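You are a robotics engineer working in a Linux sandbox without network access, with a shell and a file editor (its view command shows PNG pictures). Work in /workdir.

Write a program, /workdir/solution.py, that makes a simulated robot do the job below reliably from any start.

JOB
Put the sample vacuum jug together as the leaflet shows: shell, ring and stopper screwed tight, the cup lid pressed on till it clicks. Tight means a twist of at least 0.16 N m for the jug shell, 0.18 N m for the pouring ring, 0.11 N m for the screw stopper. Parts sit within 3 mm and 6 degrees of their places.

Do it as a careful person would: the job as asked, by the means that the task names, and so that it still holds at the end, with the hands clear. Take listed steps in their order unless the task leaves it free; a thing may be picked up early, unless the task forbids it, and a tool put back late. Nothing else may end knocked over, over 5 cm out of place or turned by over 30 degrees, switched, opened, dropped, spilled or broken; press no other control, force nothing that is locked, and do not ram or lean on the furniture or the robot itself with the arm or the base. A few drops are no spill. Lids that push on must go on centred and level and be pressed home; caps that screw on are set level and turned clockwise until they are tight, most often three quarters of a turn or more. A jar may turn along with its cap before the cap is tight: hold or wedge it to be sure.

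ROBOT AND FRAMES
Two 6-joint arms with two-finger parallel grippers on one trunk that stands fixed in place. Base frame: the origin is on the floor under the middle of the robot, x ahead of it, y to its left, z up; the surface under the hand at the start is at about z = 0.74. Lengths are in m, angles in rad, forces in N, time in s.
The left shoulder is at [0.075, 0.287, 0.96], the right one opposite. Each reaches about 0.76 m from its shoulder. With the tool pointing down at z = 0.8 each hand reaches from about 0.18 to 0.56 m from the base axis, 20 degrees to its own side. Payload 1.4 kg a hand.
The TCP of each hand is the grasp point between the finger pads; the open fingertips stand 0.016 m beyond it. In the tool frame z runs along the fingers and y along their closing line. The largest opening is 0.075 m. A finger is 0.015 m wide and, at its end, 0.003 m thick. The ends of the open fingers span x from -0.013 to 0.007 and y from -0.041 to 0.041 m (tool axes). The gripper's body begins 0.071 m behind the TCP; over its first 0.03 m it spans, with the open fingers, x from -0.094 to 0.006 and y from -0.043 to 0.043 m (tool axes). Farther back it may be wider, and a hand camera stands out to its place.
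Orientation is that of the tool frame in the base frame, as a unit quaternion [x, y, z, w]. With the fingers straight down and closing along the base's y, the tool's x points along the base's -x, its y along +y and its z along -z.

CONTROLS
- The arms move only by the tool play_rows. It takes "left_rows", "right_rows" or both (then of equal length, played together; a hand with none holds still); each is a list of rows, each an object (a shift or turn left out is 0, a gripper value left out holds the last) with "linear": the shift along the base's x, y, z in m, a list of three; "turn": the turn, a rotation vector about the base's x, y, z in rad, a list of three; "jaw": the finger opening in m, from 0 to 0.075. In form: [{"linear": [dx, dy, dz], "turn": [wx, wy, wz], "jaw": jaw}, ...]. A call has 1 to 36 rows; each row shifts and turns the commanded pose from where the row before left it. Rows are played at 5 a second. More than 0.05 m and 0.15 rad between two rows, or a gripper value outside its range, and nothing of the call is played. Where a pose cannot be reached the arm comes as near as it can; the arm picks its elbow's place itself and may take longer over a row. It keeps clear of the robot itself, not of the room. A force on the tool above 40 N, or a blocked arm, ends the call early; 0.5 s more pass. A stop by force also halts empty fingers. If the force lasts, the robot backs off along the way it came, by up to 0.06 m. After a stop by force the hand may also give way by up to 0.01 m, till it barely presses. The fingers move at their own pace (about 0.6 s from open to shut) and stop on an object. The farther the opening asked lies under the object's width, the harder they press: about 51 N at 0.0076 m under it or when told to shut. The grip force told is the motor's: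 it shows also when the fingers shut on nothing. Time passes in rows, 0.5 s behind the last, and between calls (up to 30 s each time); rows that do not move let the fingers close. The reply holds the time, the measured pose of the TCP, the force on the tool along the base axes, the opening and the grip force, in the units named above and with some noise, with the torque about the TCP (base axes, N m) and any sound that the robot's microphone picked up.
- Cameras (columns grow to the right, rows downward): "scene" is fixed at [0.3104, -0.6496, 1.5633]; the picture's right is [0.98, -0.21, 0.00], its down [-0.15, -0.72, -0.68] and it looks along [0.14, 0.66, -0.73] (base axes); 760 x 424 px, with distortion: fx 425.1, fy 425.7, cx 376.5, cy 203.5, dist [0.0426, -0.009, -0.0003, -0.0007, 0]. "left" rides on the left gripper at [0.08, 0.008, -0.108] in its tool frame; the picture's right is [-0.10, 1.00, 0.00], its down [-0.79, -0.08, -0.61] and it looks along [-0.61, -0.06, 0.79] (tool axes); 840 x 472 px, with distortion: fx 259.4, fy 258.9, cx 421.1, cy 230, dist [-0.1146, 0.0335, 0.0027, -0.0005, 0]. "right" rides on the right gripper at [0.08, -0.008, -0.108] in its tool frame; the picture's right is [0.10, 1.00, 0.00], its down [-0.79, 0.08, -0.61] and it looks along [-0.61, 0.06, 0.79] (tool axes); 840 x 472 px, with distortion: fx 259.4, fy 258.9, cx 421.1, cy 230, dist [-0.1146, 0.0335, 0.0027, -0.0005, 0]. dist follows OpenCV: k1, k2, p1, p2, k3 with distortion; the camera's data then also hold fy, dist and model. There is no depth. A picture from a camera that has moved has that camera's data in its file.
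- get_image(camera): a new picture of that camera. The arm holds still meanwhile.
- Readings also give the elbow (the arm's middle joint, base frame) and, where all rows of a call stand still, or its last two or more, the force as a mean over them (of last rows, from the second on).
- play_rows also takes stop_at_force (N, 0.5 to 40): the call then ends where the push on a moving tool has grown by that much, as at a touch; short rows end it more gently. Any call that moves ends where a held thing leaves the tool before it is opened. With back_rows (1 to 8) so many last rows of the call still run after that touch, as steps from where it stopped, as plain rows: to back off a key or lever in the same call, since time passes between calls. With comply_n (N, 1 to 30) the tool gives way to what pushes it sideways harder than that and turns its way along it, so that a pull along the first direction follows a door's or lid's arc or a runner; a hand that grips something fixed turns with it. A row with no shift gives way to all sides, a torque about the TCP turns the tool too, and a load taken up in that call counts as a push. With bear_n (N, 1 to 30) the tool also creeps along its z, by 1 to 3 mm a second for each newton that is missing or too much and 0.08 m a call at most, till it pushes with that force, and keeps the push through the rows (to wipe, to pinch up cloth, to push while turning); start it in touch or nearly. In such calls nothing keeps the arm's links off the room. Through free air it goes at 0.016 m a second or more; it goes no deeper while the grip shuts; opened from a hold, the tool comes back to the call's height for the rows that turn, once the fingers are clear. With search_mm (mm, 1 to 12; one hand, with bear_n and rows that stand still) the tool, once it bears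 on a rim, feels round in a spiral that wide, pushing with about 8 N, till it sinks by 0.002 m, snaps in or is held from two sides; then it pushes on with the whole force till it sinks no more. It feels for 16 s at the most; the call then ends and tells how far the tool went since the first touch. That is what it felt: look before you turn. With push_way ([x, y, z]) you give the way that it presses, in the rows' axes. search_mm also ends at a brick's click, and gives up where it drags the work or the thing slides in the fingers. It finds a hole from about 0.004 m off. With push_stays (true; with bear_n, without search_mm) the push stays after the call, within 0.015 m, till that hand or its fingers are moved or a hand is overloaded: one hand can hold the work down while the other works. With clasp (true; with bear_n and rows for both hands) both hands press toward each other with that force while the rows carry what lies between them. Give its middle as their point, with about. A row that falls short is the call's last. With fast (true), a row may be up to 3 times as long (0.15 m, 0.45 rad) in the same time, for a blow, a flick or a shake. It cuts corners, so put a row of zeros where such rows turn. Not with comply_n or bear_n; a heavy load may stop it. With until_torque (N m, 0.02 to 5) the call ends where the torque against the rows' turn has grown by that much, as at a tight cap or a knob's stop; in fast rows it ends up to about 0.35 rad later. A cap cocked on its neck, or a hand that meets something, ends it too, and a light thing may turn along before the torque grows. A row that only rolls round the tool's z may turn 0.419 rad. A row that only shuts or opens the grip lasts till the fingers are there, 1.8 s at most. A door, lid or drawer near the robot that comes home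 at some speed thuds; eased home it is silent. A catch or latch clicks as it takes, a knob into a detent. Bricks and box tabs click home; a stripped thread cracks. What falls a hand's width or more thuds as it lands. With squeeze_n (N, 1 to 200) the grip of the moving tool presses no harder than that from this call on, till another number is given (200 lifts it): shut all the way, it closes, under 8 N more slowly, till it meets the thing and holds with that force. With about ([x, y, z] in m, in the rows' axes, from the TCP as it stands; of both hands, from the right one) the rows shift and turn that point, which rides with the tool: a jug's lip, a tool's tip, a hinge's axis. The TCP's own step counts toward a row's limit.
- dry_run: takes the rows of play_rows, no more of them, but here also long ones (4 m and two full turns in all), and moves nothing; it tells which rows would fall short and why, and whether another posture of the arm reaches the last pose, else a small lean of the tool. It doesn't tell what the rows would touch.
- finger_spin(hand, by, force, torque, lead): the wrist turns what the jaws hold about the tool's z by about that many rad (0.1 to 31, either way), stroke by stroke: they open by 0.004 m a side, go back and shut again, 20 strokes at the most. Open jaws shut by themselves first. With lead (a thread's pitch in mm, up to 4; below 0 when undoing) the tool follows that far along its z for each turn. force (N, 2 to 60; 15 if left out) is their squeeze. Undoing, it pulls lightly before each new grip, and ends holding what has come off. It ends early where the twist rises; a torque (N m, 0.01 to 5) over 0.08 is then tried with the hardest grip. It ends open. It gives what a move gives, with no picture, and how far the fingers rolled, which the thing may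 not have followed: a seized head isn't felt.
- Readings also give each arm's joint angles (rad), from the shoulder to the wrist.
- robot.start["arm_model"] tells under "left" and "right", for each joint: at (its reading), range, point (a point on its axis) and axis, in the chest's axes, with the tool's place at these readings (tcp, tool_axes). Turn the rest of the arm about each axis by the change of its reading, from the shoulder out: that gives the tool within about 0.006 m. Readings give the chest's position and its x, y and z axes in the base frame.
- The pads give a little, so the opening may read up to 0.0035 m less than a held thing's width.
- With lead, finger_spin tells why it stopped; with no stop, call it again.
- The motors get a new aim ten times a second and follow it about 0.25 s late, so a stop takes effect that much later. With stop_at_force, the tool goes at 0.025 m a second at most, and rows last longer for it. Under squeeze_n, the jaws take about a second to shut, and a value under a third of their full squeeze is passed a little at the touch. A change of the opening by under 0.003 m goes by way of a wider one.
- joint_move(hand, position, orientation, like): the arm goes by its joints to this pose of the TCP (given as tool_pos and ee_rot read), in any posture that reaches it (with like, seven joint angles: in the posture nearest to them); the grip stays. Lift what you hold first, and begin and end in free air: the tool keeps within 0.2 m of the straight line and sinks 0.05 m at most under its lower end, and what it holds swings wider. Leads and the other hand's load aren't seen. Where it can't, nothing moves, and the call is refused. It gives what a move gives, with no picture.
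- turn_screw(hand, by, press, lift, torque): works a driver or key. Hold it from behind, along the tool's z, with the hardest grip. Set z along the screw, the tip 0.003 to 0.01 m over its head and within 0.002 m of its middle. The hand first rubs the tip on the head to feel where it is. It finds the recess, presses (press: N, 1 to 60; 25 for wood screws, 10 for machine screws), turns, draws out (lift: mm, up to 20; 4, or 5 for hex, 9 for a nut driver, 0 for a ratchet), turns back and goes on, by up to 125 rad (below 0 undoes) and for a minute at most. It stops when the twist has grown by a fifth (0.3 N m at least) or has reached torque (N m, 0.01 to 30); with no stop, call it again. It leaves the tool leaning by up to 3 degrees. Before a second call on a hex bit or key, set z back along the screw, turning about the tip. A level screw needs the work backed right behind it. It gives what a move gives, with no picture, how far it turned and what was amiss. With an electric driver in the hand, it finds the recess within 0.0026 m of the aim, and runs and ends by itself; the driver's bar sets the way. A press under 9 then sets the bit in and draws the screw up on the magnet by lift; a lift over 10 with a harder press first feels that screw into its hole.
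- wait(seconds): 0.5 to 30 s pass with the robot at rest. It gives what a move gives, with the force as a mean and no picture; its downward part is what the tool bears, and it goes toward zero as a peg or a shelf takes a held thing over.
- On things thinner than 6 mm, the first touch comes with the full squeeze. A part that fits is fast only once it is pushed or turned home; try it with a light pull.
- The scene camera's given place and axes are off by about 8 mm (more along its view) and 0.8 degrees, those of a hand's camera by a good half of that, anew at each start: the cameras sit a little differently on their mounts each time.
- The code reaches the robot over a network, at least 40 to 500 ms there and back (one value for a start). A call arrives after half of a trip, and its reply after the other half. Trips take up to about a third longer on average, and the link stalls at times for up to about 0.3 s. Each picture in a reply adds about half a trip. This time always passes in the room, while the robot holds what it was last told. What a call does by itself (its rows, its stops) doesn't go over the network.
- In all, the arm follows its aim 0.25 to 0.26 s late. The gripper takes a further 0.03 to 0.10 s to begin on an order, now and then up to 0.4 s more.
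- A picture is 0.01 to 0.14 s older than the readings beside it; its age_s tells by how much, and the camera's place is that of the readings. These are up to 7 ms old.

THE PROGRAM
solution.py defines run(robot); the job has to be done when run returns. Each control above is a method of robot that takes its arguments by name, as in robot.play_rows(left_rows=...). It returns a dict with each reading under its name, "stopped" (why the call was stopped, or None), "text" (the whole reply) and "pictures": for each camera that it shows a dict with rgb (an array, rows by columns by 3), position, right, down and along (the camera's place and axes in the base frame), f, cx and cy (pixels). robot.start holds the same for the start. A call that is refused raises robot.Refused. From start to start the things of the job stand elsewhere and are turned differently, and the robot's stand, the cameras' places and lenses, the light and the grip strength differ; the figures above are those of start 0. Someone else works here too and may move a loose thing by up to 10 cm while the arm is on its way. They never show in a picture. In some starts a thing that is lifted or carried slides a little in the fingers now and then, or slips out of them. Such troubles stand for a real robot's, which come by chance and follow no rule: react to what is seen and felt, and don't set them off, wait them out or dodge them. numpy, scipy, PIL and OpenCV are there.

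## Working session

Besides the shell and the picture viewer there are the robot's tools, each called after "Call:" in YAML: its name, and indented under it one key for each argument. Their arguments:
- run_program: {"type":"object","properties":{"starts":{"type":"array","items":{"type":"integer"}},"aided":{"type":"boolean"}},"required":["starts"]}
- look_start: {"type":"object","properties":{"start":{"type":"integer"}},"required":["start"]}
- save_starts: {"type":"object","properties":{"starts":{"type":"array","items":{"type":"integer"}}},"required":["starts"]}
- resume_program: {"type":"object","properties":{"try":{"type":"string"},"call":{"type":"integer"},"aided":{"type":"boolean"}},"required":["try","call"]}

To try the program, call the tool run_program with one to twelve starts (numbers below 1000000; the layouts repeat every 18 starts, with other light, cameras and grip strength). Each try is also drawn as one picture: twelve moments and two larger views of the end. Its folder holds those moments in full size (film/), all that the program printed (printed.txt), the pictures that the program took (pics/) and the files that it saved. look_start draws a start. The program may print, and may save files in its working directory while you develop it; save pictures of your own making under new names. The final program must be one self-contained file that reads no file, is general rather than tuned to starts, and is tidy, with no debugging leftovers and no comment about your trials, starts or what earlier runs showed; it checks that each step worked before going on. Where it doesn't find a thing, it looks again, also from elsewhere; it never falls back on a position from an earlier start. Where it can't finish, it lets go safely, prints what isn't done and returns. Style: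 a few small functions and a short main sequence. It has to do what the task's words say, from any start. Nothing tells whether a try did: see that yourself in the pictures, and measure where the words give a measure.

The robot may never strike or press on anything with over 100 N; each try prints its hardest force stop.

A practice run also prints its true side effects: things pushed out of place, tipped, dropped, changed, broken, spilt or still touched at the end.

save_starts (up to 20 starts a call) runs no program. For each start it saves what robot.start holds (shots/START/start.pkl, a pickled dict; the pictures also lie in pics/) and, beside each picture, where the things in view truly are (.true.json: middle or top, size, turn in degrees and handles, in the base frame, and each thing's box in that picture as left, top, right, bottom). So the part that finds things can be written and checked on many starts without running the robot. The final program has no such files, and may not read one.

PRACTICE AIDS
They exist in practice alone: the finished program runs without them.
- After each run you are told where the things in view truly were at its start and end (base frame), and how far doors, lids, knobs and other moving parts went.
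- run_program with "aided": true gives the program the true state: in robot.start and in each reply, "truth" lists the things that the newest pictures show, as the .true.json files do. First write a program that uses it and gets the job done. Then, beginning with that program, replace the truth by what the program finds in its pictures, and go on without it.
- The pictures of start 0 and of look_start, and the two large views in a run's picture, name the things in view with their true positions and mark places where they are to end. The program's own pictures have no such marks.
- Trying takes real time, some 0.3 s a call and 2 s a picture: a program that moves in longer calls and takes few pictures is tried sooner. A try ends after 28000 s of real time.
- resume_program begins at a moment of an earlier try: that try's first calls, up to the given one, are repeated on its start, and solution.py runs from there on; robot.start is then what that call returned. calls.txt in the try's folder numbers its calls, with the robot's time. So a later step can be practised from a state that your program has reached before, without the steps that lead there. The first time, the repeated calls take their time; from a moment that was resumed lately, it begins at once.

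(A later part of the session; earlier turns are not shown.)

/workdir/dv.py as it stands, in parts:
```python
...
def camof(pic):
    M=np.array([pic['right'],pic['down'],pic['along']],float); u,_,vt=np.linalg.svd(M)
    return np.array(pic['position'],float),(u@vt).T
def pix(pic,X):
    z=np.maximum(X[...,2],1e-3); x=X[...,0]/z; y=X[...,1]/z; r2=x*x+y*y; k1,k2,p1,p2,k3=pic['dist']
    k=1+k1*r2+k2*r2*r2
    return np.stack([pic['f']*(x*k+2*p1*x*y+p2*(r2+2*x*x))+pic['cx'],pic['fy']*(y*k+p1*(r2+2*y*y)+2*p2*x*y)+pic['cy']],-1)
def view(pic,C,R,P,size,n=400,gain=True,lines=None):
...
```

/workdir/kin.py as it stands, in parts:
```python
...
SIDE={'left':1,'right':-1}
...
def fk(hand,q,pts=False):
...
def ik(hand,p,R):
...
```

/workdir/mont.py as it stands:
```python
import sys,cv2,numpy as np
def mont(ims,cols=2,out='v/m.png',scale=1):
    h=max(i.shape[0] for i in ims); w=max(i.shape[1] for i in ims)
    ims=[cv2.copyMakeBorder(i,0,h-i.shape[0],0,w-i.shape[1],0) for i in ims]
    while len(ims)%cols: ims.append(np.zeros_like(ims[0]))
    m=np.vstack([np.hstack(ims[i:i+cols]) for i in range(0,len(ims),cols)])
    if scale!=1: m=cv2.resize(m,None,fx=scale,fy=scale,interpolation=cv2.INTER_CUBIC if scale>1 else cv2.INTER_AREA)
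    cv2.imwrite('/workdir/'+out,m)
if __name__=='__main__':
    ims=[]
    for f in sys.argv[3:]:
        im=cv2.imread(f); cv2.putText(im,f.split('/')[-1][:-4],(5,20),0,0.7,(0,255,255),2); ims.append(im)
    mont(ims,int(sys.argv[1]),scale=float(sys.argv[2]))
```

View /workdir/v/m.png

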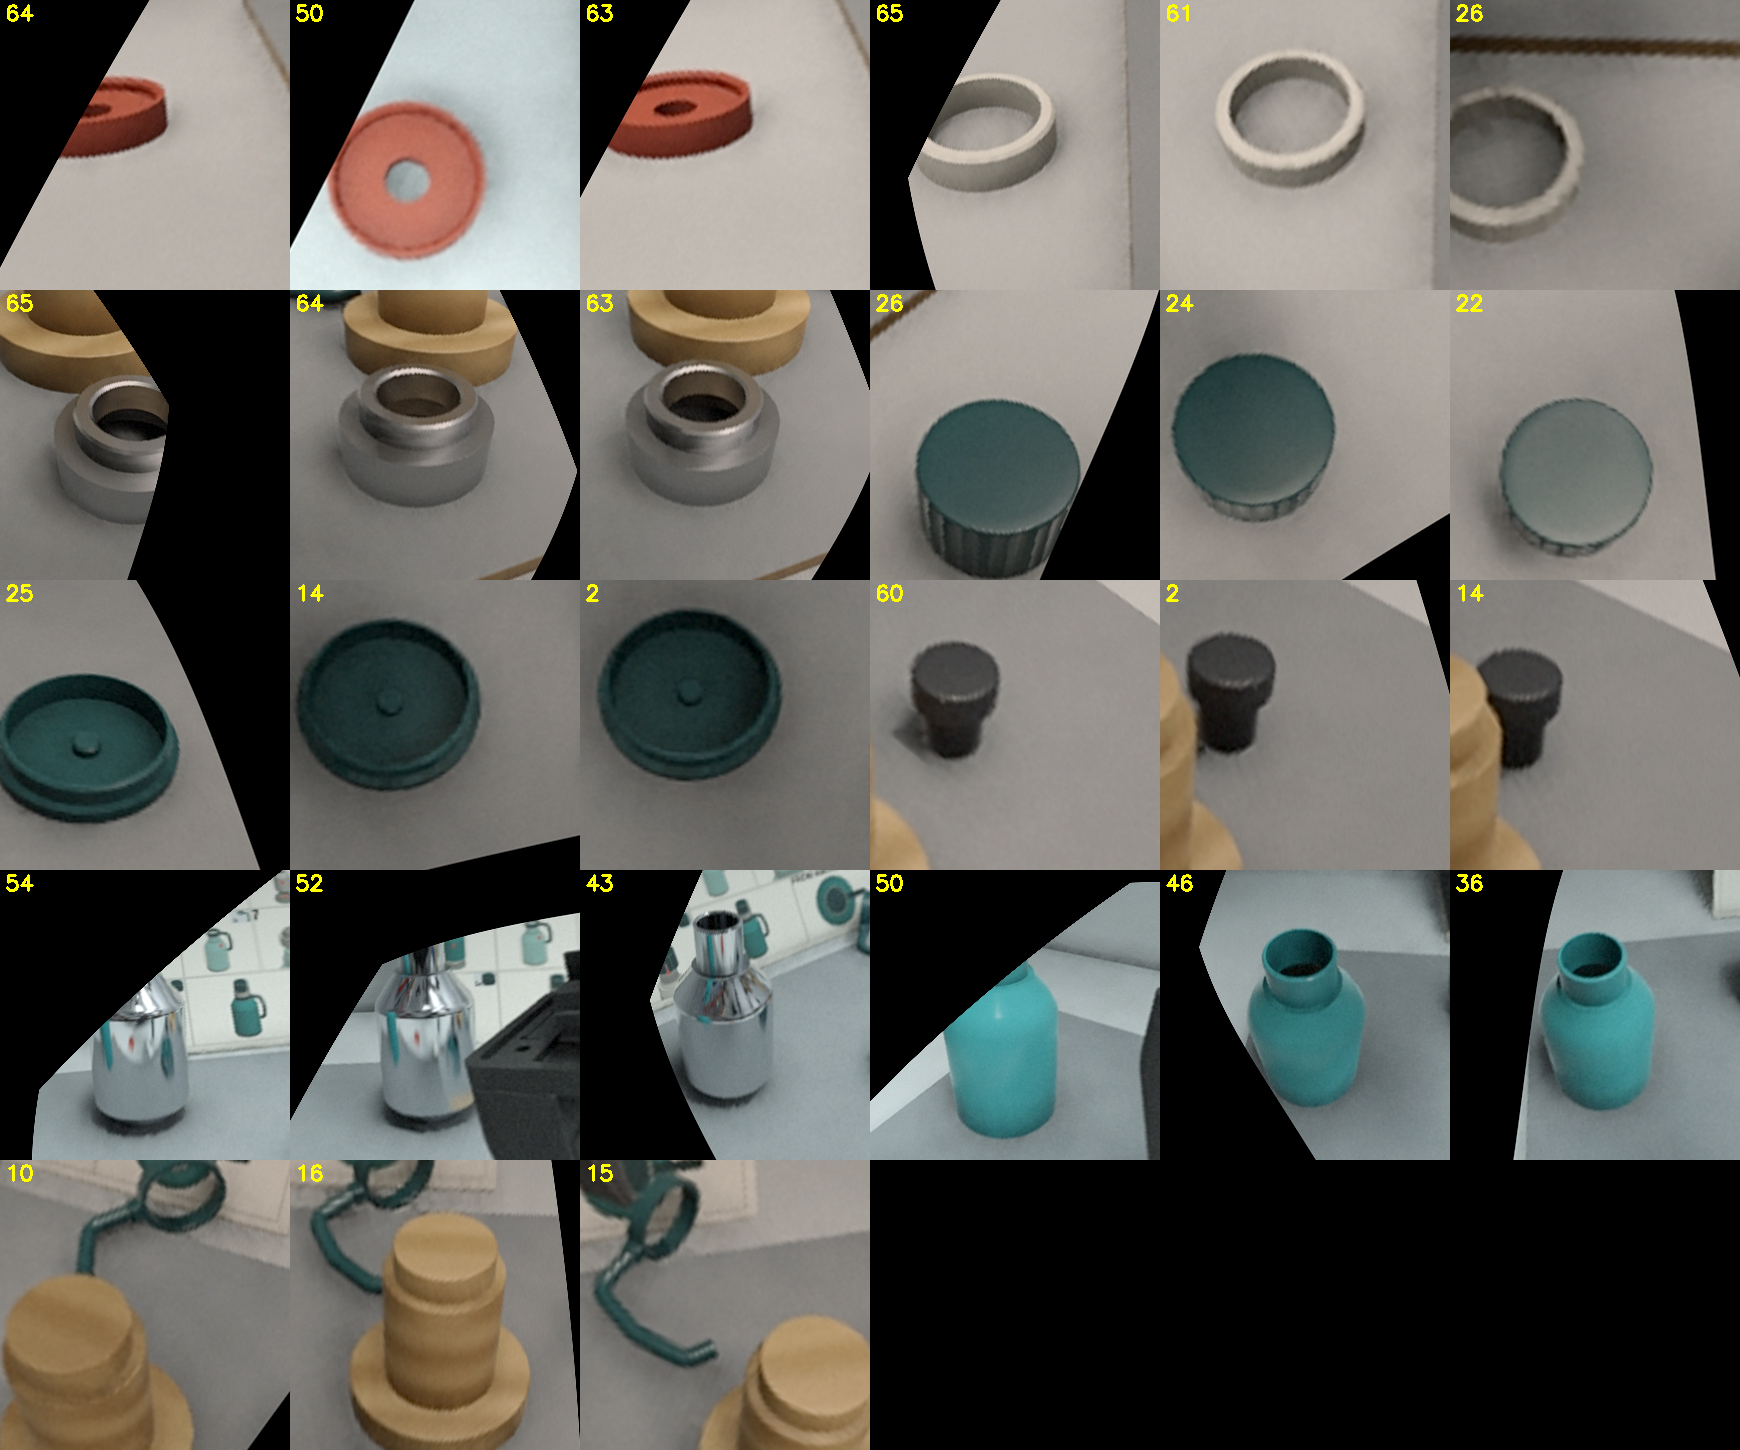

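```bash
cd /workdir; cat > ef.py <<'E'
from dv import *
def unit(v): return v/np.maximum(np.linalg.norm(v,axis=-1,keepdims=True),1e-12)
def rotv(w): return Rot.from_rotvec(w).as_matrix()
def rv(R): return Rot.from_matrix(R).as_rotvec()
def blocked(prof,P,C):
    """rays P->C against surface of revolution"""
    a,b=prof,np.roll(prof,-1,0); keep=(a[:,0]>0)|(b[:,0]>0); a,b=a[keep],b[keep]
    dr,dz=(b-a).T; dz=np.where(np.abs(dz)<1e-6,1e-6,dz); k=dr/dz
    D=C-P; r0=a[:,0]+k*(P[:,2:]-a[:,1]); r1=k*D[:,2:]
    A=(D[:,:2]**2).sum(1)[:,None]-r1*r1; B=(P[:,:2]*D[:,:2]).sum(1)[:,None]-r0*r1; Q=(P[:,:2]**2).sum(1)[:,None]-r0*r0
    disc=B*B-A*Q; s=np.sqrt(np.maximum(disc,0)); hit=np.zeros(A.shape,bool)
    for t in((-B+s)/A,(-B-s)/A):
        u=(P[:,2:]+t*D[:,2:]-a[:,1])/dz
        hit|=(disc>0)&(t>0)&(t<1)&(u>=0)&(u<=1)
    return hit.any(1)
def contour(prof,C,step):
    n=len(prof); d=unit(np.roll(prof,-1,0)-prof); nr=np.c_[d[:,1],-d[:,0]]; out=[]
    rho=np.hypot(C[0],C[1]); az=np.arctan2(C[1],C[0])
    for i in range(n):
        j=(i+1)%n; r,z=prof[i]
        if r>0 and d[i]@d[i-1]<0.9:
            m=max(8,int(2*np.pi*r/step)); t=az+np.arange(m)*2*np.pi/m; vn=unit(nr[i]+nr[i-1]); o=np.ones(m)
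            out.append(np.c_[r*o,z*o,t,0*o,0*o,o,vn[0]*o,vn[1]*o,i*o,j*o,0*o])
        if abs(nr[i,0])>1e-3 and (r>0 or prof[j,0]>0):
            c=(nr[i]@prof[i]-nr[i,1]*C[2])/(nr[i,0]*rho+1e-12)
            if abs(c)<1 and nr[i,0]>0:
                m=max(1,int(np.linalg.norm(prof[j]-prof[i])/step)); f=(np.arange(m)+.5)/m; o=np.ones(m)
                for sg in(1,-1): out.append(np.c_[prof[i]+f[:,None]*(prof[j]-prof[i]),(az+sg*np.arccos(c))*o,d[i,0]*o,d[i,1]*o,0*o,nr[i,0]*o,nr[i,1]*o,i*o,j*o,f])
    E=np.vstack(out); e=np.c_[np.cos(E[:,2]),np.sin(E[:,2]),0*E[:,2]]; Z=np.array([0,0,1.])
    P=E[:,:1]*e+E[:,1:2]*Z; T=E[:,3:4]*e+E[:,4:5]*Z+E[:,5:6]*np.cross(Z,e); N=E[:,6:7]*e+E[:,7:8]*Z
    v=~blocked(prof,P+N*3e-4,C)
    return P[v],T[v],e[v],E[v,8:]
def prep(pic):
    if 'img' not in pic: pic['img']=cv2.GaussianBlur(np.sqrt(pic['rgb'].astype('f4')+4)*16,(0,0),0.6)
    return pic['img']
def samp(img,uv): return cv2.remap(img,uv[...,0].astype('f4'),uv[...,1].astype('f4'),cv2.INTER_LINEAR,borderMode=cv2.BORDER_REPLICATE)
def measure(pic,C,R,P,T,K):
    X=(P-C)@R; u=pix(pic,X); t=unit(pix(pic,X+1e-4*T@R)-u); n=np.c_[t[:,1],-t[:,0]]
    g=np.stack([((pix(pic,X+1e-5*R[k])-u)*n).sum(1)/1e-5 for k in range(3)],1)
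    s=np.arange(-K-1,K+1.01,.5); base=u[:,None]+s[None,:,None]*n[:,None]; img=prep(pic)
    I=sum(samp(img,base+k*t[:,None]) for k in(-1,0,1))/3
    G=np.linalg.norm(I[:,2:]-I[:,:-2],axis=2); s=s[1:-1]
    pk=(G[:,1:-1]>=G[:,:-2])&(G[:,1:-1]>G[:,2:])
    sc=pk*np.minimum(G[:,1:-1],25)*np.exp(-.5*(s[1:-1]/(K*.6))**2); k=sc.argmax(1)+1; a=np.arange(len(k))
    l,m,r=G[a,k-1],G[a,k],G[a,k+1]; off=s[k]+.25*(l-r)/np.minimum(l-2*m+r,-1e-6)
    w=np.clip((m-3)/10,0,1)*(sc.max(1)>0)
    return off,w,g
def inview(pic,C,R,P,mask=None):
    X=(P-C)@R; u=pix(pic,X); h,w=pic['rgb'].shape[:2]
    ok=(X[:,2]>0.02)&(np.hypot(X[:,0],X[:,1])<X[:,2]*(2.4 if w>800 else 1.5))&(u[:,0]>3)&(u[:,0]<w-4)&(u[:,1]>3)&(u[:,1]<h-4)
    if mask is not None: ok[ok]&=~mask[u[ok,1].round().astype(int),u[ok,0].round().astype(int)]
    return ok
E
cat > ba0.py <<'E'
from ef import *
import sys
PROF=dict(
cushion=[(8,0),(29,0),(29,13),(26.5,13),(26.5,10),(8,10)],
seal=[(18.5,0),(22.5,0),(22.5,12),(18.5,12)],
ring=[(26.5,0),(29.5,0),(29.5,18),(22,18),(22,30),(15.5,30),(15.5,15),(26.5,15)],
cup=[(0,0),(27,0),(27,34),(0,34)],
base=[(0,0),(51,0),(51,10),(47,10),(47,22),(44,22),(44,5),(7,5),(7,11),(0,11)],
stopper=[(0,0),(13,0),(13,30),(19,30),(19,46),(0,46)],
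liner=[(0,0),(25,0),(40,12),(40,108),(22,130),(18,130),(18,160),(16,160),(16,120),(0,120)],
shell=[(0,0),(50.5,0),(50.5,118),(47,127),(29,142),(26,142),(26,168),(23.5,168),(23.5,140),(0,140)],
post=[(0,0),(45,0),(45,20),(30,20),(30,95),(26,95),(26,111),(0,111)],
wring=[(14.5,0),(21,0),(21,10),(14.5,10)])
PROF={k:np.array(v)/1e3 for k,v in PROF.items()}
NAME={'rubber cushion':'cushion','silvered glass liner':'liner','neck seal':'seal','jug shell':'shell','pouring ring':'ring','screw stopper':'stopper','cup lid':'cup','jug base':'base'}
def boardpts(b,C,step=0.012):
    c=np.array([[-.16,-.44],[.16,-.44],[.16,.44],[-.16,.44]])+b[:2]; P=[];T=[]
    for i in range(4):
        a,e=c[i],c[(i+1)%4]; m=int(np.linalg.norm(e-a)/step); f=(np.arange(m)+.5)/m; t=unit(e-a)
        for z in [0.749]+([0.74] if (C[:2]-a)@[t[1],-t[0]]>0.1 else []):
            P.append(np.c_[a+f[:,None]*(e-a),np.full(m,z)]); T.append(np.tile([*t,0],(m,1)))
    return np.vstack(P),np.vstack(T)
def scenepts(pic,C,R,pos,mask):
    out=[]
    for n,p in pos.items():
        if n=='board': P,T=boardpts(p,C); e=0*P; ids=np.zeros((len(P),3))
        else:
            P,T,e,ids=contour(PROF[n],C-p,max(0.002,3*np.linalg.norm(C-p)/pic['f'])); P=P+p
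        ok=inview(pic,C,R,P,mask)
        for m,q in pos.items():
            if m not in(n,'board') and ok.any(): ok[ok]&=~blocked(PROF[m],P[ok]-q,C-q)
        if ok.sum()>5: out.append((n,P[ok],T[ok],e[ok],ids[ok]))
    return out
def gripmask(pics):
    m=np.median(np.array([p['rgb'].max(2) for p in pics]),0); sd=np.percentile(np.array([p['rgb'].max(2) for p in pics]),85,axis=0)
    k=(sd<75).astype('uint8'); k[:170]=0
    k=cv2.morphologyEx(k,cv2.MORPH_CLOSE,np.ones((15,15))); return cv2.dilate(k,np.ones((9,9)))>0
def coarse(pic,C,R,pos,mask):
    img=cv2.GaussianBlur(prep(pic),(0,0),1.); gx,gy=cv2.Sobel(img,-1,1,0)/8,cv2.Sobel(img,-1,0,1)/8
    mag=np.sqrt((gx*gx+gy*gy).sum(2)); w=np.clip(mag/8,0,1)/(mag**2+1e-3)*~mask
    F=np.dstack([(gx*gx-gy*gy).sum(2)*w,2*(gx*gy).sum(2)*w]).astype('f4')
    o=scenepts(pic,C,R,pos,None); P=np.vstack([x[1] for x in o]); T=np.vstack([x[2] for x in o]); k=max(1,len(P)//500); P,T=P[::k],T[::k]
    X=(P-C)@R; t=unit(pix(pic,X+1e-4*T@R)-pix(pic,X)); q=np.c_[t[:,1]**2-t[:,0]**2,-2*t[:,0]*t[:,1]]
    for rng,st,bl in((8,1,2.5),(1,.25,1.2)):
        g=np.radians(np.arange(-rng,rng+.01,st)); W=Rot.from_rotvec(np.stack(np.meshgrid(g,g,g),-1).reshape(-1,3)).as_matrix()
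        S=(samp(cv2.GaussianBlur(F,(0,0),bl),pix(pic,((P-C)@R)@W))*q).sum((1,2)); R=R@W[S.argmax()]
    return R
if __name__=='__main__':
    L=[l for l in pickle.load(open(sys.argv[1]+'/log.pkl','rb')) if l['tag']=='cal']
    pos={}
    for l in L:
        for t in l['truth']:
            if t['name'] in NAME: pos[NAME[t['name']]]=np.array([*t['centre'][:2],0.749 if t['foot_top_z'][0]>.745 else .74])
    pos['board']=pos['base']+[.05,0,0]
    masks={c:gripmask([l['pic'] for l in L if l['cam']==c]) for c in('left','right')}
    for l in L:
        l['C'],l['R']=camof(l['pic']); l['R']=coarse(l['pic'],l['C'],l['R'],pos,masks[l['cam']]); del l['pic']['img']
        print(l['cam'][0],np.degrees(rv(camof(l['pic'])[1].T@l['R'])).round(1),end=' ')
    pickle.dump((L,pos,masks),open(sys.argv[1]+'/co.pkl','wb'))
E
time python3 ba0.py runs/003_start0
```

```text
r [ 1.  -3.7  0.8] r [ 2.8 -4.7  0.5] r [ 5.  -1.3  0.5] r [-0.2 -5.7 -3. ] r [ 5.8 -1.2  1.7] r [1.  1.5 5. ] r [ 4.  -0.5  0.5] r [3.5 0.5 3.5] r [3.8 2.7 4.7] r [1.3 1.  5.5] r [4.  0.7 4.5] r [3.  0.5 4. ] r [ 2.2 -3.   2.5] r [ 3.  -4.5 -0.2] r [ 3.5 -0.7  0.8] r [ 3.2 -1.5  5. ] r [ 3.5 -1.3  2.7] r [ 3.  -4.7 -0.2] r [ 2.2 -2.7  3. ] r [3.5 1.8 3.2] r [ 3.7 -5.8  0.5] r [ 1.3 -5.2  0.8] r [ 4.5 -4.   1. ] r [ 3.8 -5.2  0.5] r [ 6.3 -2.2  1.7] r [ 1.7 -6.7 -1.8] l [2.5 0.  3.5] l [ 3.  -0.3  3.2] l [ 2.7 -1.5  2. ] l [ 1.5 -2.   1.5] l [0.2 1.3 3.7] l [ 2.2 -1.   3.5] l [ 2.2 -1.   3. ] l [ 2.  -1.2  3. ] l [ 2.5 -1.   3. ] l [ 1.8 -0.3  3. ] l [-0.5  1.   4.5] l [ 2.  -1.3  1.5] l [ 2.5 -0.2  3. ] l [ 3.  -1.5  2.2] l [ 2.  -2.   1.8] l [ 2.3 -1.2  1.7] l [ 1.5 -0.5  3.2] l [-0.2 -0.   4.2] l [-0.2  0.7  4. ] l [1.5 0.5 3.8] l [-0.   1.5  4.5] l [0.7 2.5 3.8] l [1.5 2.5 4.2] l [-0.2  2.   4.3] l [2.  1.  4.8] l [2.3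 0.8 4.5] 
real	0m25.939s
user	0m20.718s
sys	0m6.219s
```

```bash
cd /workdir; cat > ba1.py <<'E'
from ba0 import *
import ba0
from scipy import sparse
def ba(L,pos,masks,Ks,shape=True,pos0=None):
    names=list(pos); ix={}; n=6*len(L)
    for k in names: ix[k]=n; n+=2
    # shared shape parameters: equal r or z values move together
    sp={}; 
    for k,p in PROF.items():
        ids=np.full(p.shape,-1)
        for c in(0,1):
            for i in range(len(p)):
                if p[i,c]==0: continue
                if i and abs(p[i-1,c]-p[i,c])<1e-9: ids[i,c]=ids[i-1,c]
                elif i==len(p)-1 and abs(p[0,c]-p[i,c])<1e-9: ids[i,c]=ids[0,c]
                else: ids[i,c]=n; n+=1
        sp[k]=ids
    for K in Ks:
        H=np.zeros((n+1,n+1)); b=np.zeros(n+1); res=[]
        for i,l in enumerate(L):
            for k,P,T,e,ids in scenepts(l['pic'],l['C'],l['R'],pos,masks[l['cam']]):
                off,w,g=measure(l['pic'],l['C'],l['R'],P,T,K); w=w/(1+(off/(K*.25))**2)*(0.3 if k=='liner' else 1)
                J=np.zeros((len(P),n+1)); J[:,6*i:6*i+3]=-g; J[:,6*i+3:6*i+6]=-np.cross(P-l['C'],g); J[:,ix[k]:ix[k]+2]=g[:,:2]
                if shape and k in sp and K<4:
                    a=np.arange(len(P))
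                    for c,v in((0,(g*e).sum(1)),(1,g[:,2])):
                        np.add.at(J,(a,sp[k][ids[:,0].astype(int),c]),v*(1-ids[:,2])); np.add.at(J,(a,sp[k][ids[:,1].astype(int),c]),v*ids[:,2])
                nz=np.flatnonzero(np.abs(J).sum(0)); Jn=J[:,nz]; H[np.ix_(nz,nz)]+=Jn.T@(Jn*w[:,None]); b[nz]+=Jn.T@(w*off); res+=list(off[w>.3])
            l['pic'].pop('img')
        H=H[:n,:n]+np.eye(n)*1e4; b=b[:n]
        for i in range(len(L)): H[6*i+3:6*i+6,6*i+3:6*i+6]-=np.eye(3)*(1e4-1e2)
        for k in pos0:
            H[ix[k]:ix[k]+2,ix[k]:ix[k]+2]+=np.eye(2)*1e9; b[ix[k]:ix[k]+2]+=1e9*(pos0[k]-pos[k])[:2]
        s0=6*len(L)+2*len(names); H[s0:,s0:]+=np.eye(n-s0)*3e6
        d=np.append(np.linalg.solve(H,b),0)
        for i,l in enumerate(L): l['C']=l['C']+d[6*i:6*i+3]; l['R']=rotv(d[6*i+3:6*i+6])@l['R']
        for k in names: pos[k]=pos[k]+[*d[ix[k]:ix[k]+2],0]
        for k in sp: PROF[k]+=d[sp[k]]
        print(K,len(res),np.std(res).round(3),end='; ',flush=True)
if __name__=='__main__':
    L,pos,masks=pickle.load(open(sys.argv[1]+'/co.pkl','rb')); pos0={k:v.copy() for k,v in pos.items()}
    ba(L,pos,masks,[8,8,6,5,4],False,pos0)
    # wood landmarks
    for nm,z,guess in(('post',.749+.111,(.535,-.28)),('wring',.759,(.43,-.36))):
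        best=None
        for dx in np.arange(-.03,.031,.004):
            for dy in np.arange(-.03,.031,.004):
                p=np.array([guess[0]+dx,guess[1]+dy,.749]); sc=0
                for l in L[:20:3]:
                    for k,P,T,e,ids in scenepts(l['pic'],l['C'],l['R'],{nm:p},masks[l['cam']]):
                        off,w,g=measure(l['pic'],l['C'],l['R'],P,T,2); sc+=(w*np.exp(-off**2/2)).sum()
                if best is None or sc>best[0]: best=(sc,p)
        pos[nm]=best[1]; print(nm,best)
    ba(L,pos,masks,[4,3,3,3,3,2,2,2,2,2],True,pos0)
    print()
    for k in pos: print(k,pos[k],(PROF[k]*1e3).round(1).tolist() if k in PROF else '')
    pickle.dump((L,pos,masks,PROF),open(sys.argv[1]+'/ba.pkl','wb'))
E
time python3 ba1.py runs/003_start0
cat > show1.py <<'E'
from ba0 import *
L,pos,masks,PR=pickle.load(open(sys.argv[1]+'/ba.pkl','rb')); PROF.update(PR)
ims=[]
for n in sys.argv[2:]:
    p=pos[n]; c=[]; sz=max(PROF[n][:,0].max()*2,PROF[n][:,1].max())*1.35; mid=p+[0,0,PROF[n][:,1].max()/2]
    for i,l in enumerate(L):
        P=contour(PROF[n],l['C']-p,.002)[0]+p
        o=[x for x in scenepts(l['pic'],l['C'],l['R'],pos,masks[l['cam']]) if x[0]==n]
        if o and inview(l['pic'],l['C'],l['R'],P,masks[l['cam']]).mean()>.9: c.append((((mid-l['C'])@l['R'])[2],i))
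    for _,i in sorted(c)[:5:2]:
        l=L[i]; ims.append(view(l['pic'],l['C'],l['R'],mid,sz,290,lines=[((0,255,255),contour(PROF[n],l['C']-p,sz/30)[0]+p)]))
mont(ims,6)
E
python3 show1.py runs/003_start0 cushion seal ring cup base stopper liner shell post wring
```

```text
8 28509 1.479; 8 30244 1.39; 6 29347 1.089; 5 28678 0.922; 4 26700 0.748; post (np.float64(492.6499262811314), array([ 0.545, -0.27 ,  0.749]))
wring (np.float64(196.6065846044981), array([ 0.432, -0.358,  0.749]))
4 31118 0.741; 3 27390 0.576; 3 29496 0.541; 3 31162 0.521; 3 32627 0.507; 2 28968 0.362; 2 29722 0.353; 2 30226 0.349; 2 30477 0.347; 2 30736 0.345; 
cushion [0.316 0.157 0.74 ] [[8.4, 0.0], [28.5, 0.0], [28.5, 11.0], [28.5, 11.0], [28.5, 6.4], [8.4, 6.4]]
liner [0.602 0.075 0.749] [[0.0, 0.0], [26.9, 0.0], [39.2, 7.1], [39.2, 101.1], [22.0, 124.6], [17.2, 124.6], [17.2, 157.8], [15.7, 157.8], [15.7, 120.2], [0.0, 120.2]]
seal [ 0.351 -0.019  0.74 ] [[18.0, 0.0], [22.2, 0.0], [22.2, 10.2], [18.0, 10.2]]
shell [0.532 0.28  0.749] [[0.0, 0.0], [49.7, 0.0], [49.7, 116.8], [42.9, 122.2], [27.8, 138.6], [25.8, 138.6], [25.8, 166.6], [24.1, 166.6], [24.1, 139.0], [0.0, 139.0]]
ring [ 0.455 -0.227  0.749] [[25.1, 0.0], [29.5, 0.0], [29.5, 19.1], [21.7, 19.1], [21.7, 28.0], [15.7, 28.0], [15.7, 15.1], [25.1, 15.1]]
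stopper [ 0.581 -0.375  0.749] [[0.0, 0.0], [11.5, 0.0], [11.5, 29.2], [18.6, 29.2], [18.6, 44.0], [0.0, 44.0]]
cup [ 0.296 -0.117  0.74 ] [[0.0, 0.0], [26.7, 0.0], [26.7, 31.8], [0.0, 31.8]]
base [ 0.505 -0.08   0.749] [[0.0, 0.0], [50.3, 0.0], [50.3, 8.6], [45.2, 8.6], [45.2, 18.4], [45.0, 18.4], [45.0, 1.7], [7.0, 1.7], [7.0, 8.9], [0.0, 8.9]]
board [ 0.5549 -0.08    0.749 ] 
post [ 0.5448 -0.2701  0.749 ] [[0.0, 0.0], [50.1, 0.0], [50.1, 21.0], [30.5, 21.0], [30.5, 93.3], [25.4, 93.3], [25.4, 109.9], [0.0, 109.9]]
wring [ 0.4303 -0.3549  0.749 ] [[14.0, 0.0], [20.0, 0.0], [20.0, 9.7], [14.0, 9.7]]
real	0m51.640s
user	0m48.777s
sys	0m2.612s
```

View /workdir/v/m.png

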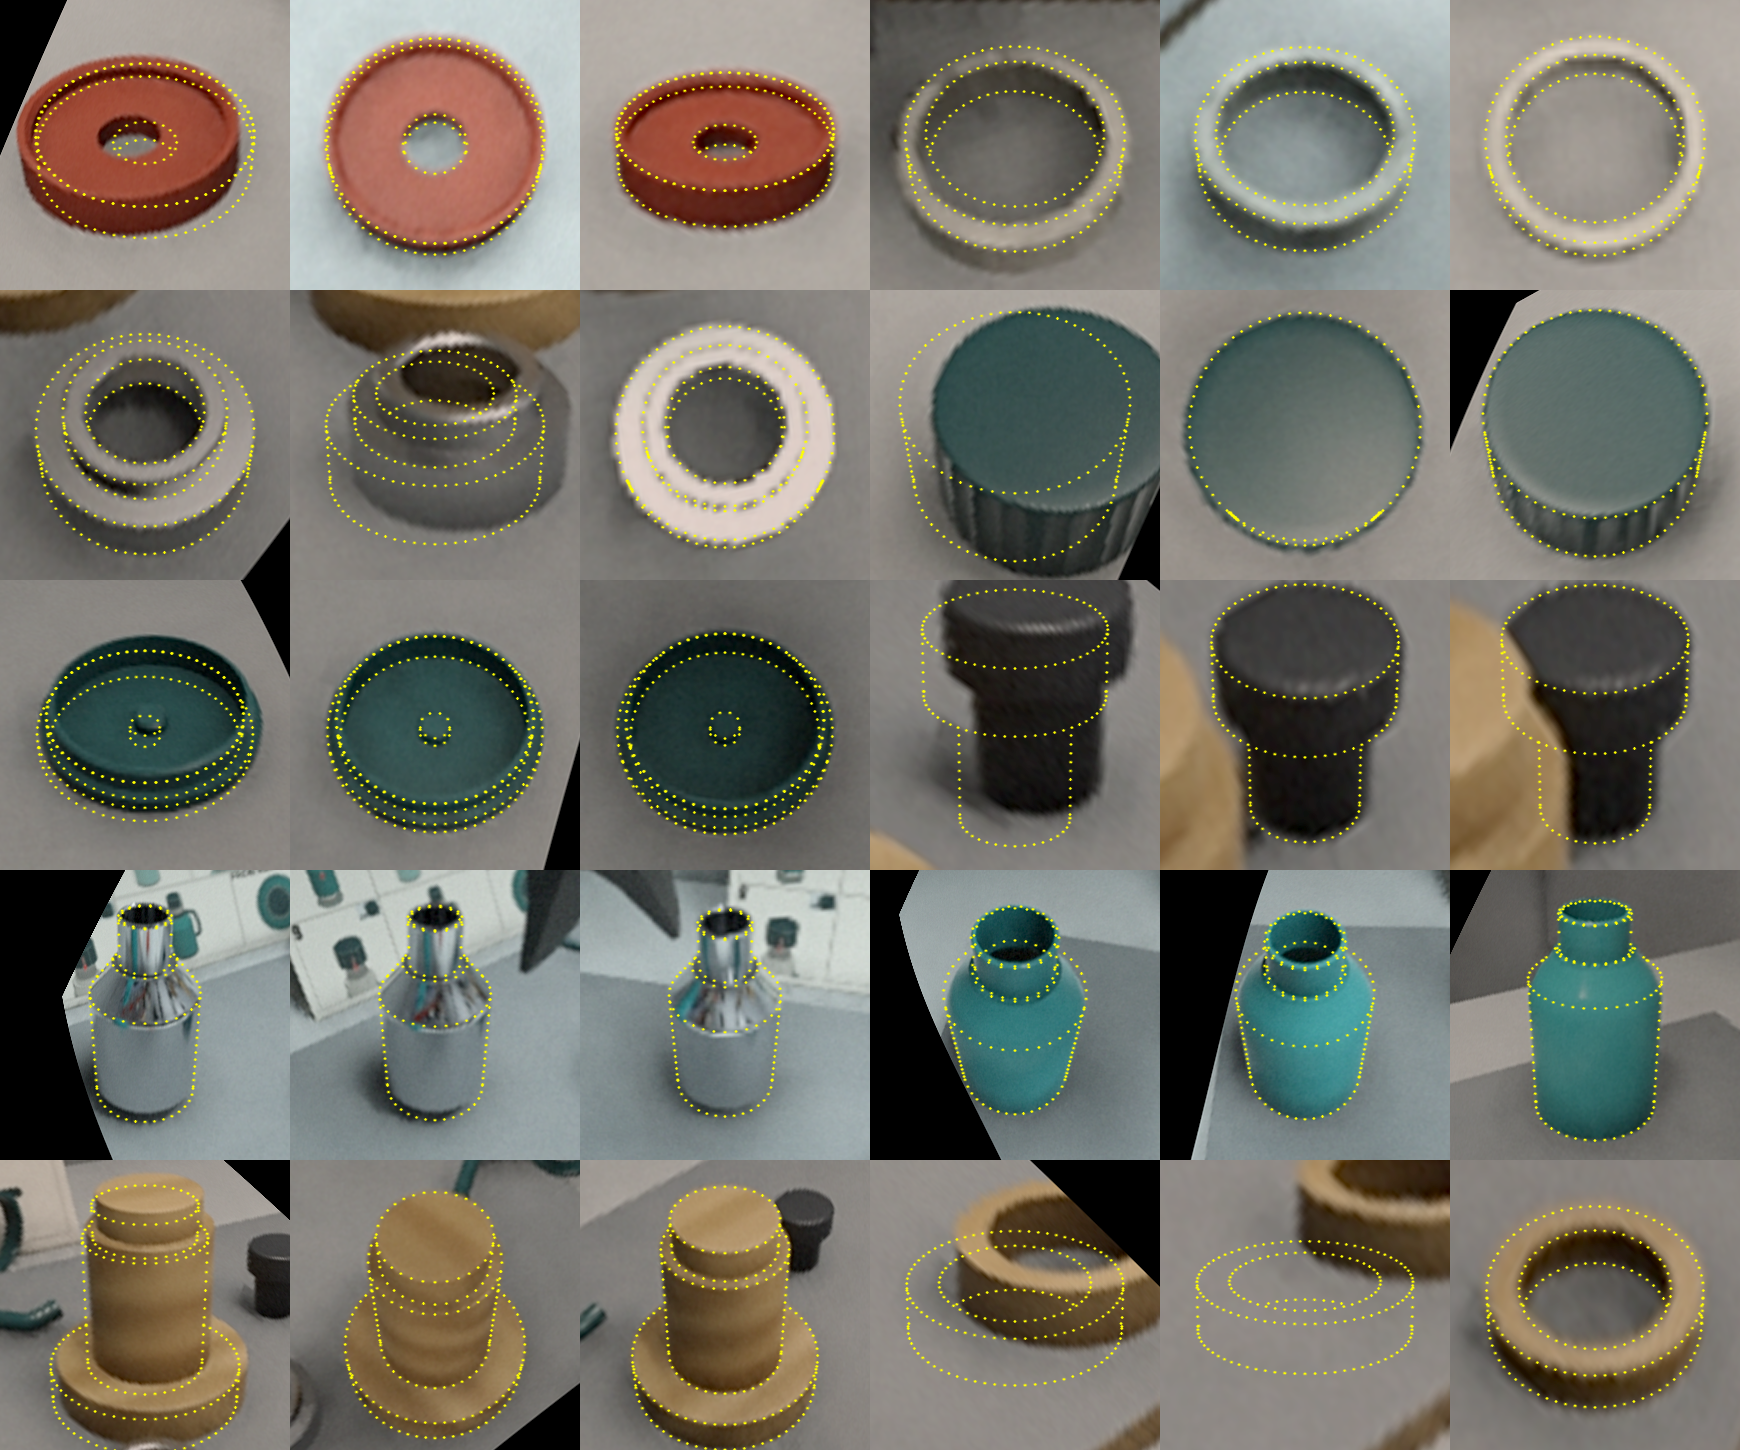

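```bash
cd /workdir; cat > em.py <<'E'
from ba0 import *
from scipy.optimize import least_squares
MASS=np.array([1.47,0.98,0.47,0.40,0.6])
def grav(hand,q,load=0):
    def U(q):
        p,R,P=fk(hand,q,True)
        c=[(P[0]+P[1])/2,(P[1]+P[2])/2,(P[2]+P[3])/2,P[3]+R[:,2]*.02,P[3]+R[:,2]*.09]
        return 9.81*(MASS@np.array(c)[:,2]+load*p[2])
    return np.array([(U(q+e*1e-4)-U(q-e*1e-4))/2e-4 for e in np.eye(6)])
def prepL(L):
    for l in L:
        h=l['cam']; C,R=camof(l['pic']); s=SIDE[h]
        p,Rt=np.array(l['read'][h+'_tool_pos']),Rot.from_quat(l['read'][h+'_ee_rot']).as_matrix()
        l['mt']=((C-p)@Rt,Rt.T@R)
    for h in SIDE:
        S=[l for l in L if l['cam']==h]
        if not S: continue
        mp=np.mean([l['mt'][0] for l in S],0); mR=Rot.from_matrix([l['mt'][1] for l in S]).mean().as_matrix(); MT[h]=(mp,mR)
        for l in S:
            C,R=camof(l['pic']); Rt=R@mR.T; l['qc']=ik(h,C-Rt@mp,Rt); l['g']=grav(h,l['qc']); l['dir']=np.sign(l['q']-l['prev'])
MT={}
def model(l,x,feat):
    h=l['cam']; dq=(x[6:].reshape(-1,6)*np.array([f(l) for f in feat])).sum(0)
    p,R=fk(h,l['qc']+dq); return p+R@(MT[h][0]+x[:3]),R@rotv(x[3:6])@MT[h][1]
def fit(S,feat):
    def res(x,raw=False):
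        o=[]
        for l in S:
            C,R=model(l,x,feat); o.append(np.r_[(C-l['C'])*1e3,np.degrees(rv(R@l['R'].T))*5])
        return np.array(o) if raw else np.r_[np.ravel(o),x[:3]/.003*.5,x[3:6]/.005*.5,x[6:]/.05*.5]
    r=least_squares(res,np.zeros(6+6*len(feat)),loss='cauchy',f_scale=1.5); return r.x,res(r.x,True)
F=dict(off=lambda l:np.ones(6),g=lambda l:l['g'],sg=lambda l:np.tanh(l['g']/.1),dir=lambda l:l['dir'],q=lambda l:l['qc']-np.array([0,.5,1.5,1,1.57,0]))
if __name__=='__main__':
    L,pos,masks,PR=pickle.load(open(sys.argv[1]+'/ba.pkl','rb')); prepL(L); print(MT)
    for h in SIDE:
        S=[l for l in L if l['cam']==h]
        for fs in(['off'],['off','g'],['off','g','dir'],['off','g','q'],['off','g','sg'],['off','g','dir','q']):
            x,r=fit(S,[F[f] for f in fs]); print(h,fs,'med',np.median(np.abs(r),0).round(2),'mount',(x[:3]*1e3).round(1),np.degrees(x[3:6]).round(2)); print(np.degrees(x[6:]).reshape(-1,6).round(2).tolist())
E
python3 em.py runs/003_start0
```

```text
{'left': (array([ 0.08  ,  0.0079, -0.1077]), array([[-0.0967, -0.7871, -0.6092],
       [ 0.9953, -0.076 , -0.0597],
       [ 0.0007, -0.6121,  0.7907]])), 'right': (array([ 0.0797, -0.0075, -0.1073]), array([[ 0.0985, -0.7873, -0.6087],
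       [ 0.9951,  0.0779,  0.0603],
       [-0.0001, -0.6116,  0.7911]]))}
left ['off'] med [0.9  0.92 1.21 0.68 0.36 0.61] mount [-5.2 -0.6  5.8] [0.18 0.13 0.02]
[[0.85, 0.97, -0.97, 1.76, 3.14, -1.85]]
left ['off', 'g'] med [0.8  0.91 0.94 0.98 0.62 0.61] mount [-5.2 -0.6  5.7] [0.18 0.13 0.02]
[[0.85, 1.2, -1.77, 1.7, 3.14, -1.85], [-0.0, 0.03, -0.16, -0.01, 0.47, 0.0]]
left ['off', 'g', 'dir'] med [0.94 0.89 0.78 0.77 0.57 0.38] mount [-4.9 -0.6  4.6] [0.16 0.13 0.02]
[[0.88, 1.47, -1.59, 1.55, 3.15, -1.78], [-0.0, 0.04, -0.14, 0.05, 0.53, -0.0], [-0.1, -0.03, -0.09, -0.03, -0.05, -0.04]]
left ['off', 'g', 'q'] med [0.74 0.66 0.63 0.89 0.52 0.68] mount [-5.5 -0.8  4.5] [0.13 0.09 0.03]
[[1.33, 3.17, -3.22, 1.41, 3.09, -1.84], [-0.0, 0.23, -0.46, -0.2, -1.37, -0.0], [-0.91, 1.73, 0.33, 0.63, 0.86, 0.08]]
left ['off', 'g', 'sg'] med [0.85 0.93 0.95 0.93 0.61 0.6 ] mount [-5.2 -0.6  5.7] [0.18 0.1  0.02]
[[0.85, 0.6, -0.91, 1.73, 3.14, -1.85], [-0.0, 0.03, -0.17, -0.01, 1.63, 0.0], [-0.0, -0.6, 0.91, 0.01, -0.2, 0.0]]
left ['off', 'g', 'dir', 'q'] med [0.9  0.7  0.43 0.73 0.46 0.64] mount [-5.5 -0.5  4.3] [0.1  0.11 0.02]
[[1.31, 3.73, -3.55, 1.41, 3.09, -1.8], [0.0, 0.29, -0.54, -0.08, -0.23, 0.0], [-0.02, -0.02, -0.15, -0.07, -0.03, -0.01], [-0.8, 2.14, 0.57, 0.76, 0.35, 0.08]]
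right ['off'] med [2.06 2.23 3.47 0.91 0.65 0.62] mount [-10.4  -4.2  12.1] [0.54 0.02 0.09]
[[-0.73, 2.65, -2.92, 5.49, -0.41, 2.13]]
right ['off', 'g'] med [2.26 2.61 3.81 1.01 0.6  0.65] mount [-10.3  -3.9  12.5] [ 0.5  -0.02  0.09]
[[-0.77, 2.72, -4.75, 5.65, -0.41, 2.1], [0.0, -0.0, -0.32, 0.16, 0.95, 0.0]]
right ['off', 'g', 'dir'] med [1.57 3.22 2.81 0.97 0.98 0.78] mount [-11.3  -1.6  10.9] [ 0.64 -0.1   0.05]
[[-1.12, 3.44, -13.51, 7.36, -0.53, 1.81], [0.0, 0.04, -1.89, 2.97, 1.07, -0.0], [-0.16, 0.25, 0.19, -0.06, -0.13, 0.02]]
right ['off', 'g', 'q'] med [1.79 2.57 3.77 1.17 0.87 1.  ] mount [-11.1  -3.2   8. ] [ 0.56 -0.07  0.08]
[[-0.68, -4.71, -1.71, 5.5, -0.45, 2.08], [0.0, -0.83, 0.15, 1.07, 1.35, -0.0], [-0.49, -6.43, 0.12, -0.2, -0.37, 0.16]]
right ['off', 'g', 'sg'] med [14.98  1.29  0.89  1.19  0.84  0.69] mount [-9.6  1.4  8.7] [ 0.62  0.04 -0.  ]
[[-0.78, 0.13, -2.12, 3.36, -0.51, 2.19], [-0.0, 0.02, -0.95, 1.29, 0.0, 0.0], [-0.0, -0.13, 2.12, -1.63, 0.13, 0.0]]
right ['off', 'g', 'dir', 'q'] med [1.72 2.68 2.61 0.96 0.76 0.93] mount [-11.1  -3.2   8.6] [ 0.56 -0.13  0.08]
[[-0.72, -2.41, -3.72, 6.1, -0.41, 2.06], [0.0, -0.56, -0.2, 1.76, 1.8, 0.0], [-0.06, 0.36, 0.39, -0.02, -0.09, 0.02], [-0.41, -5.04, -0.61, -0.8, -0.35, 0.12]]
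```

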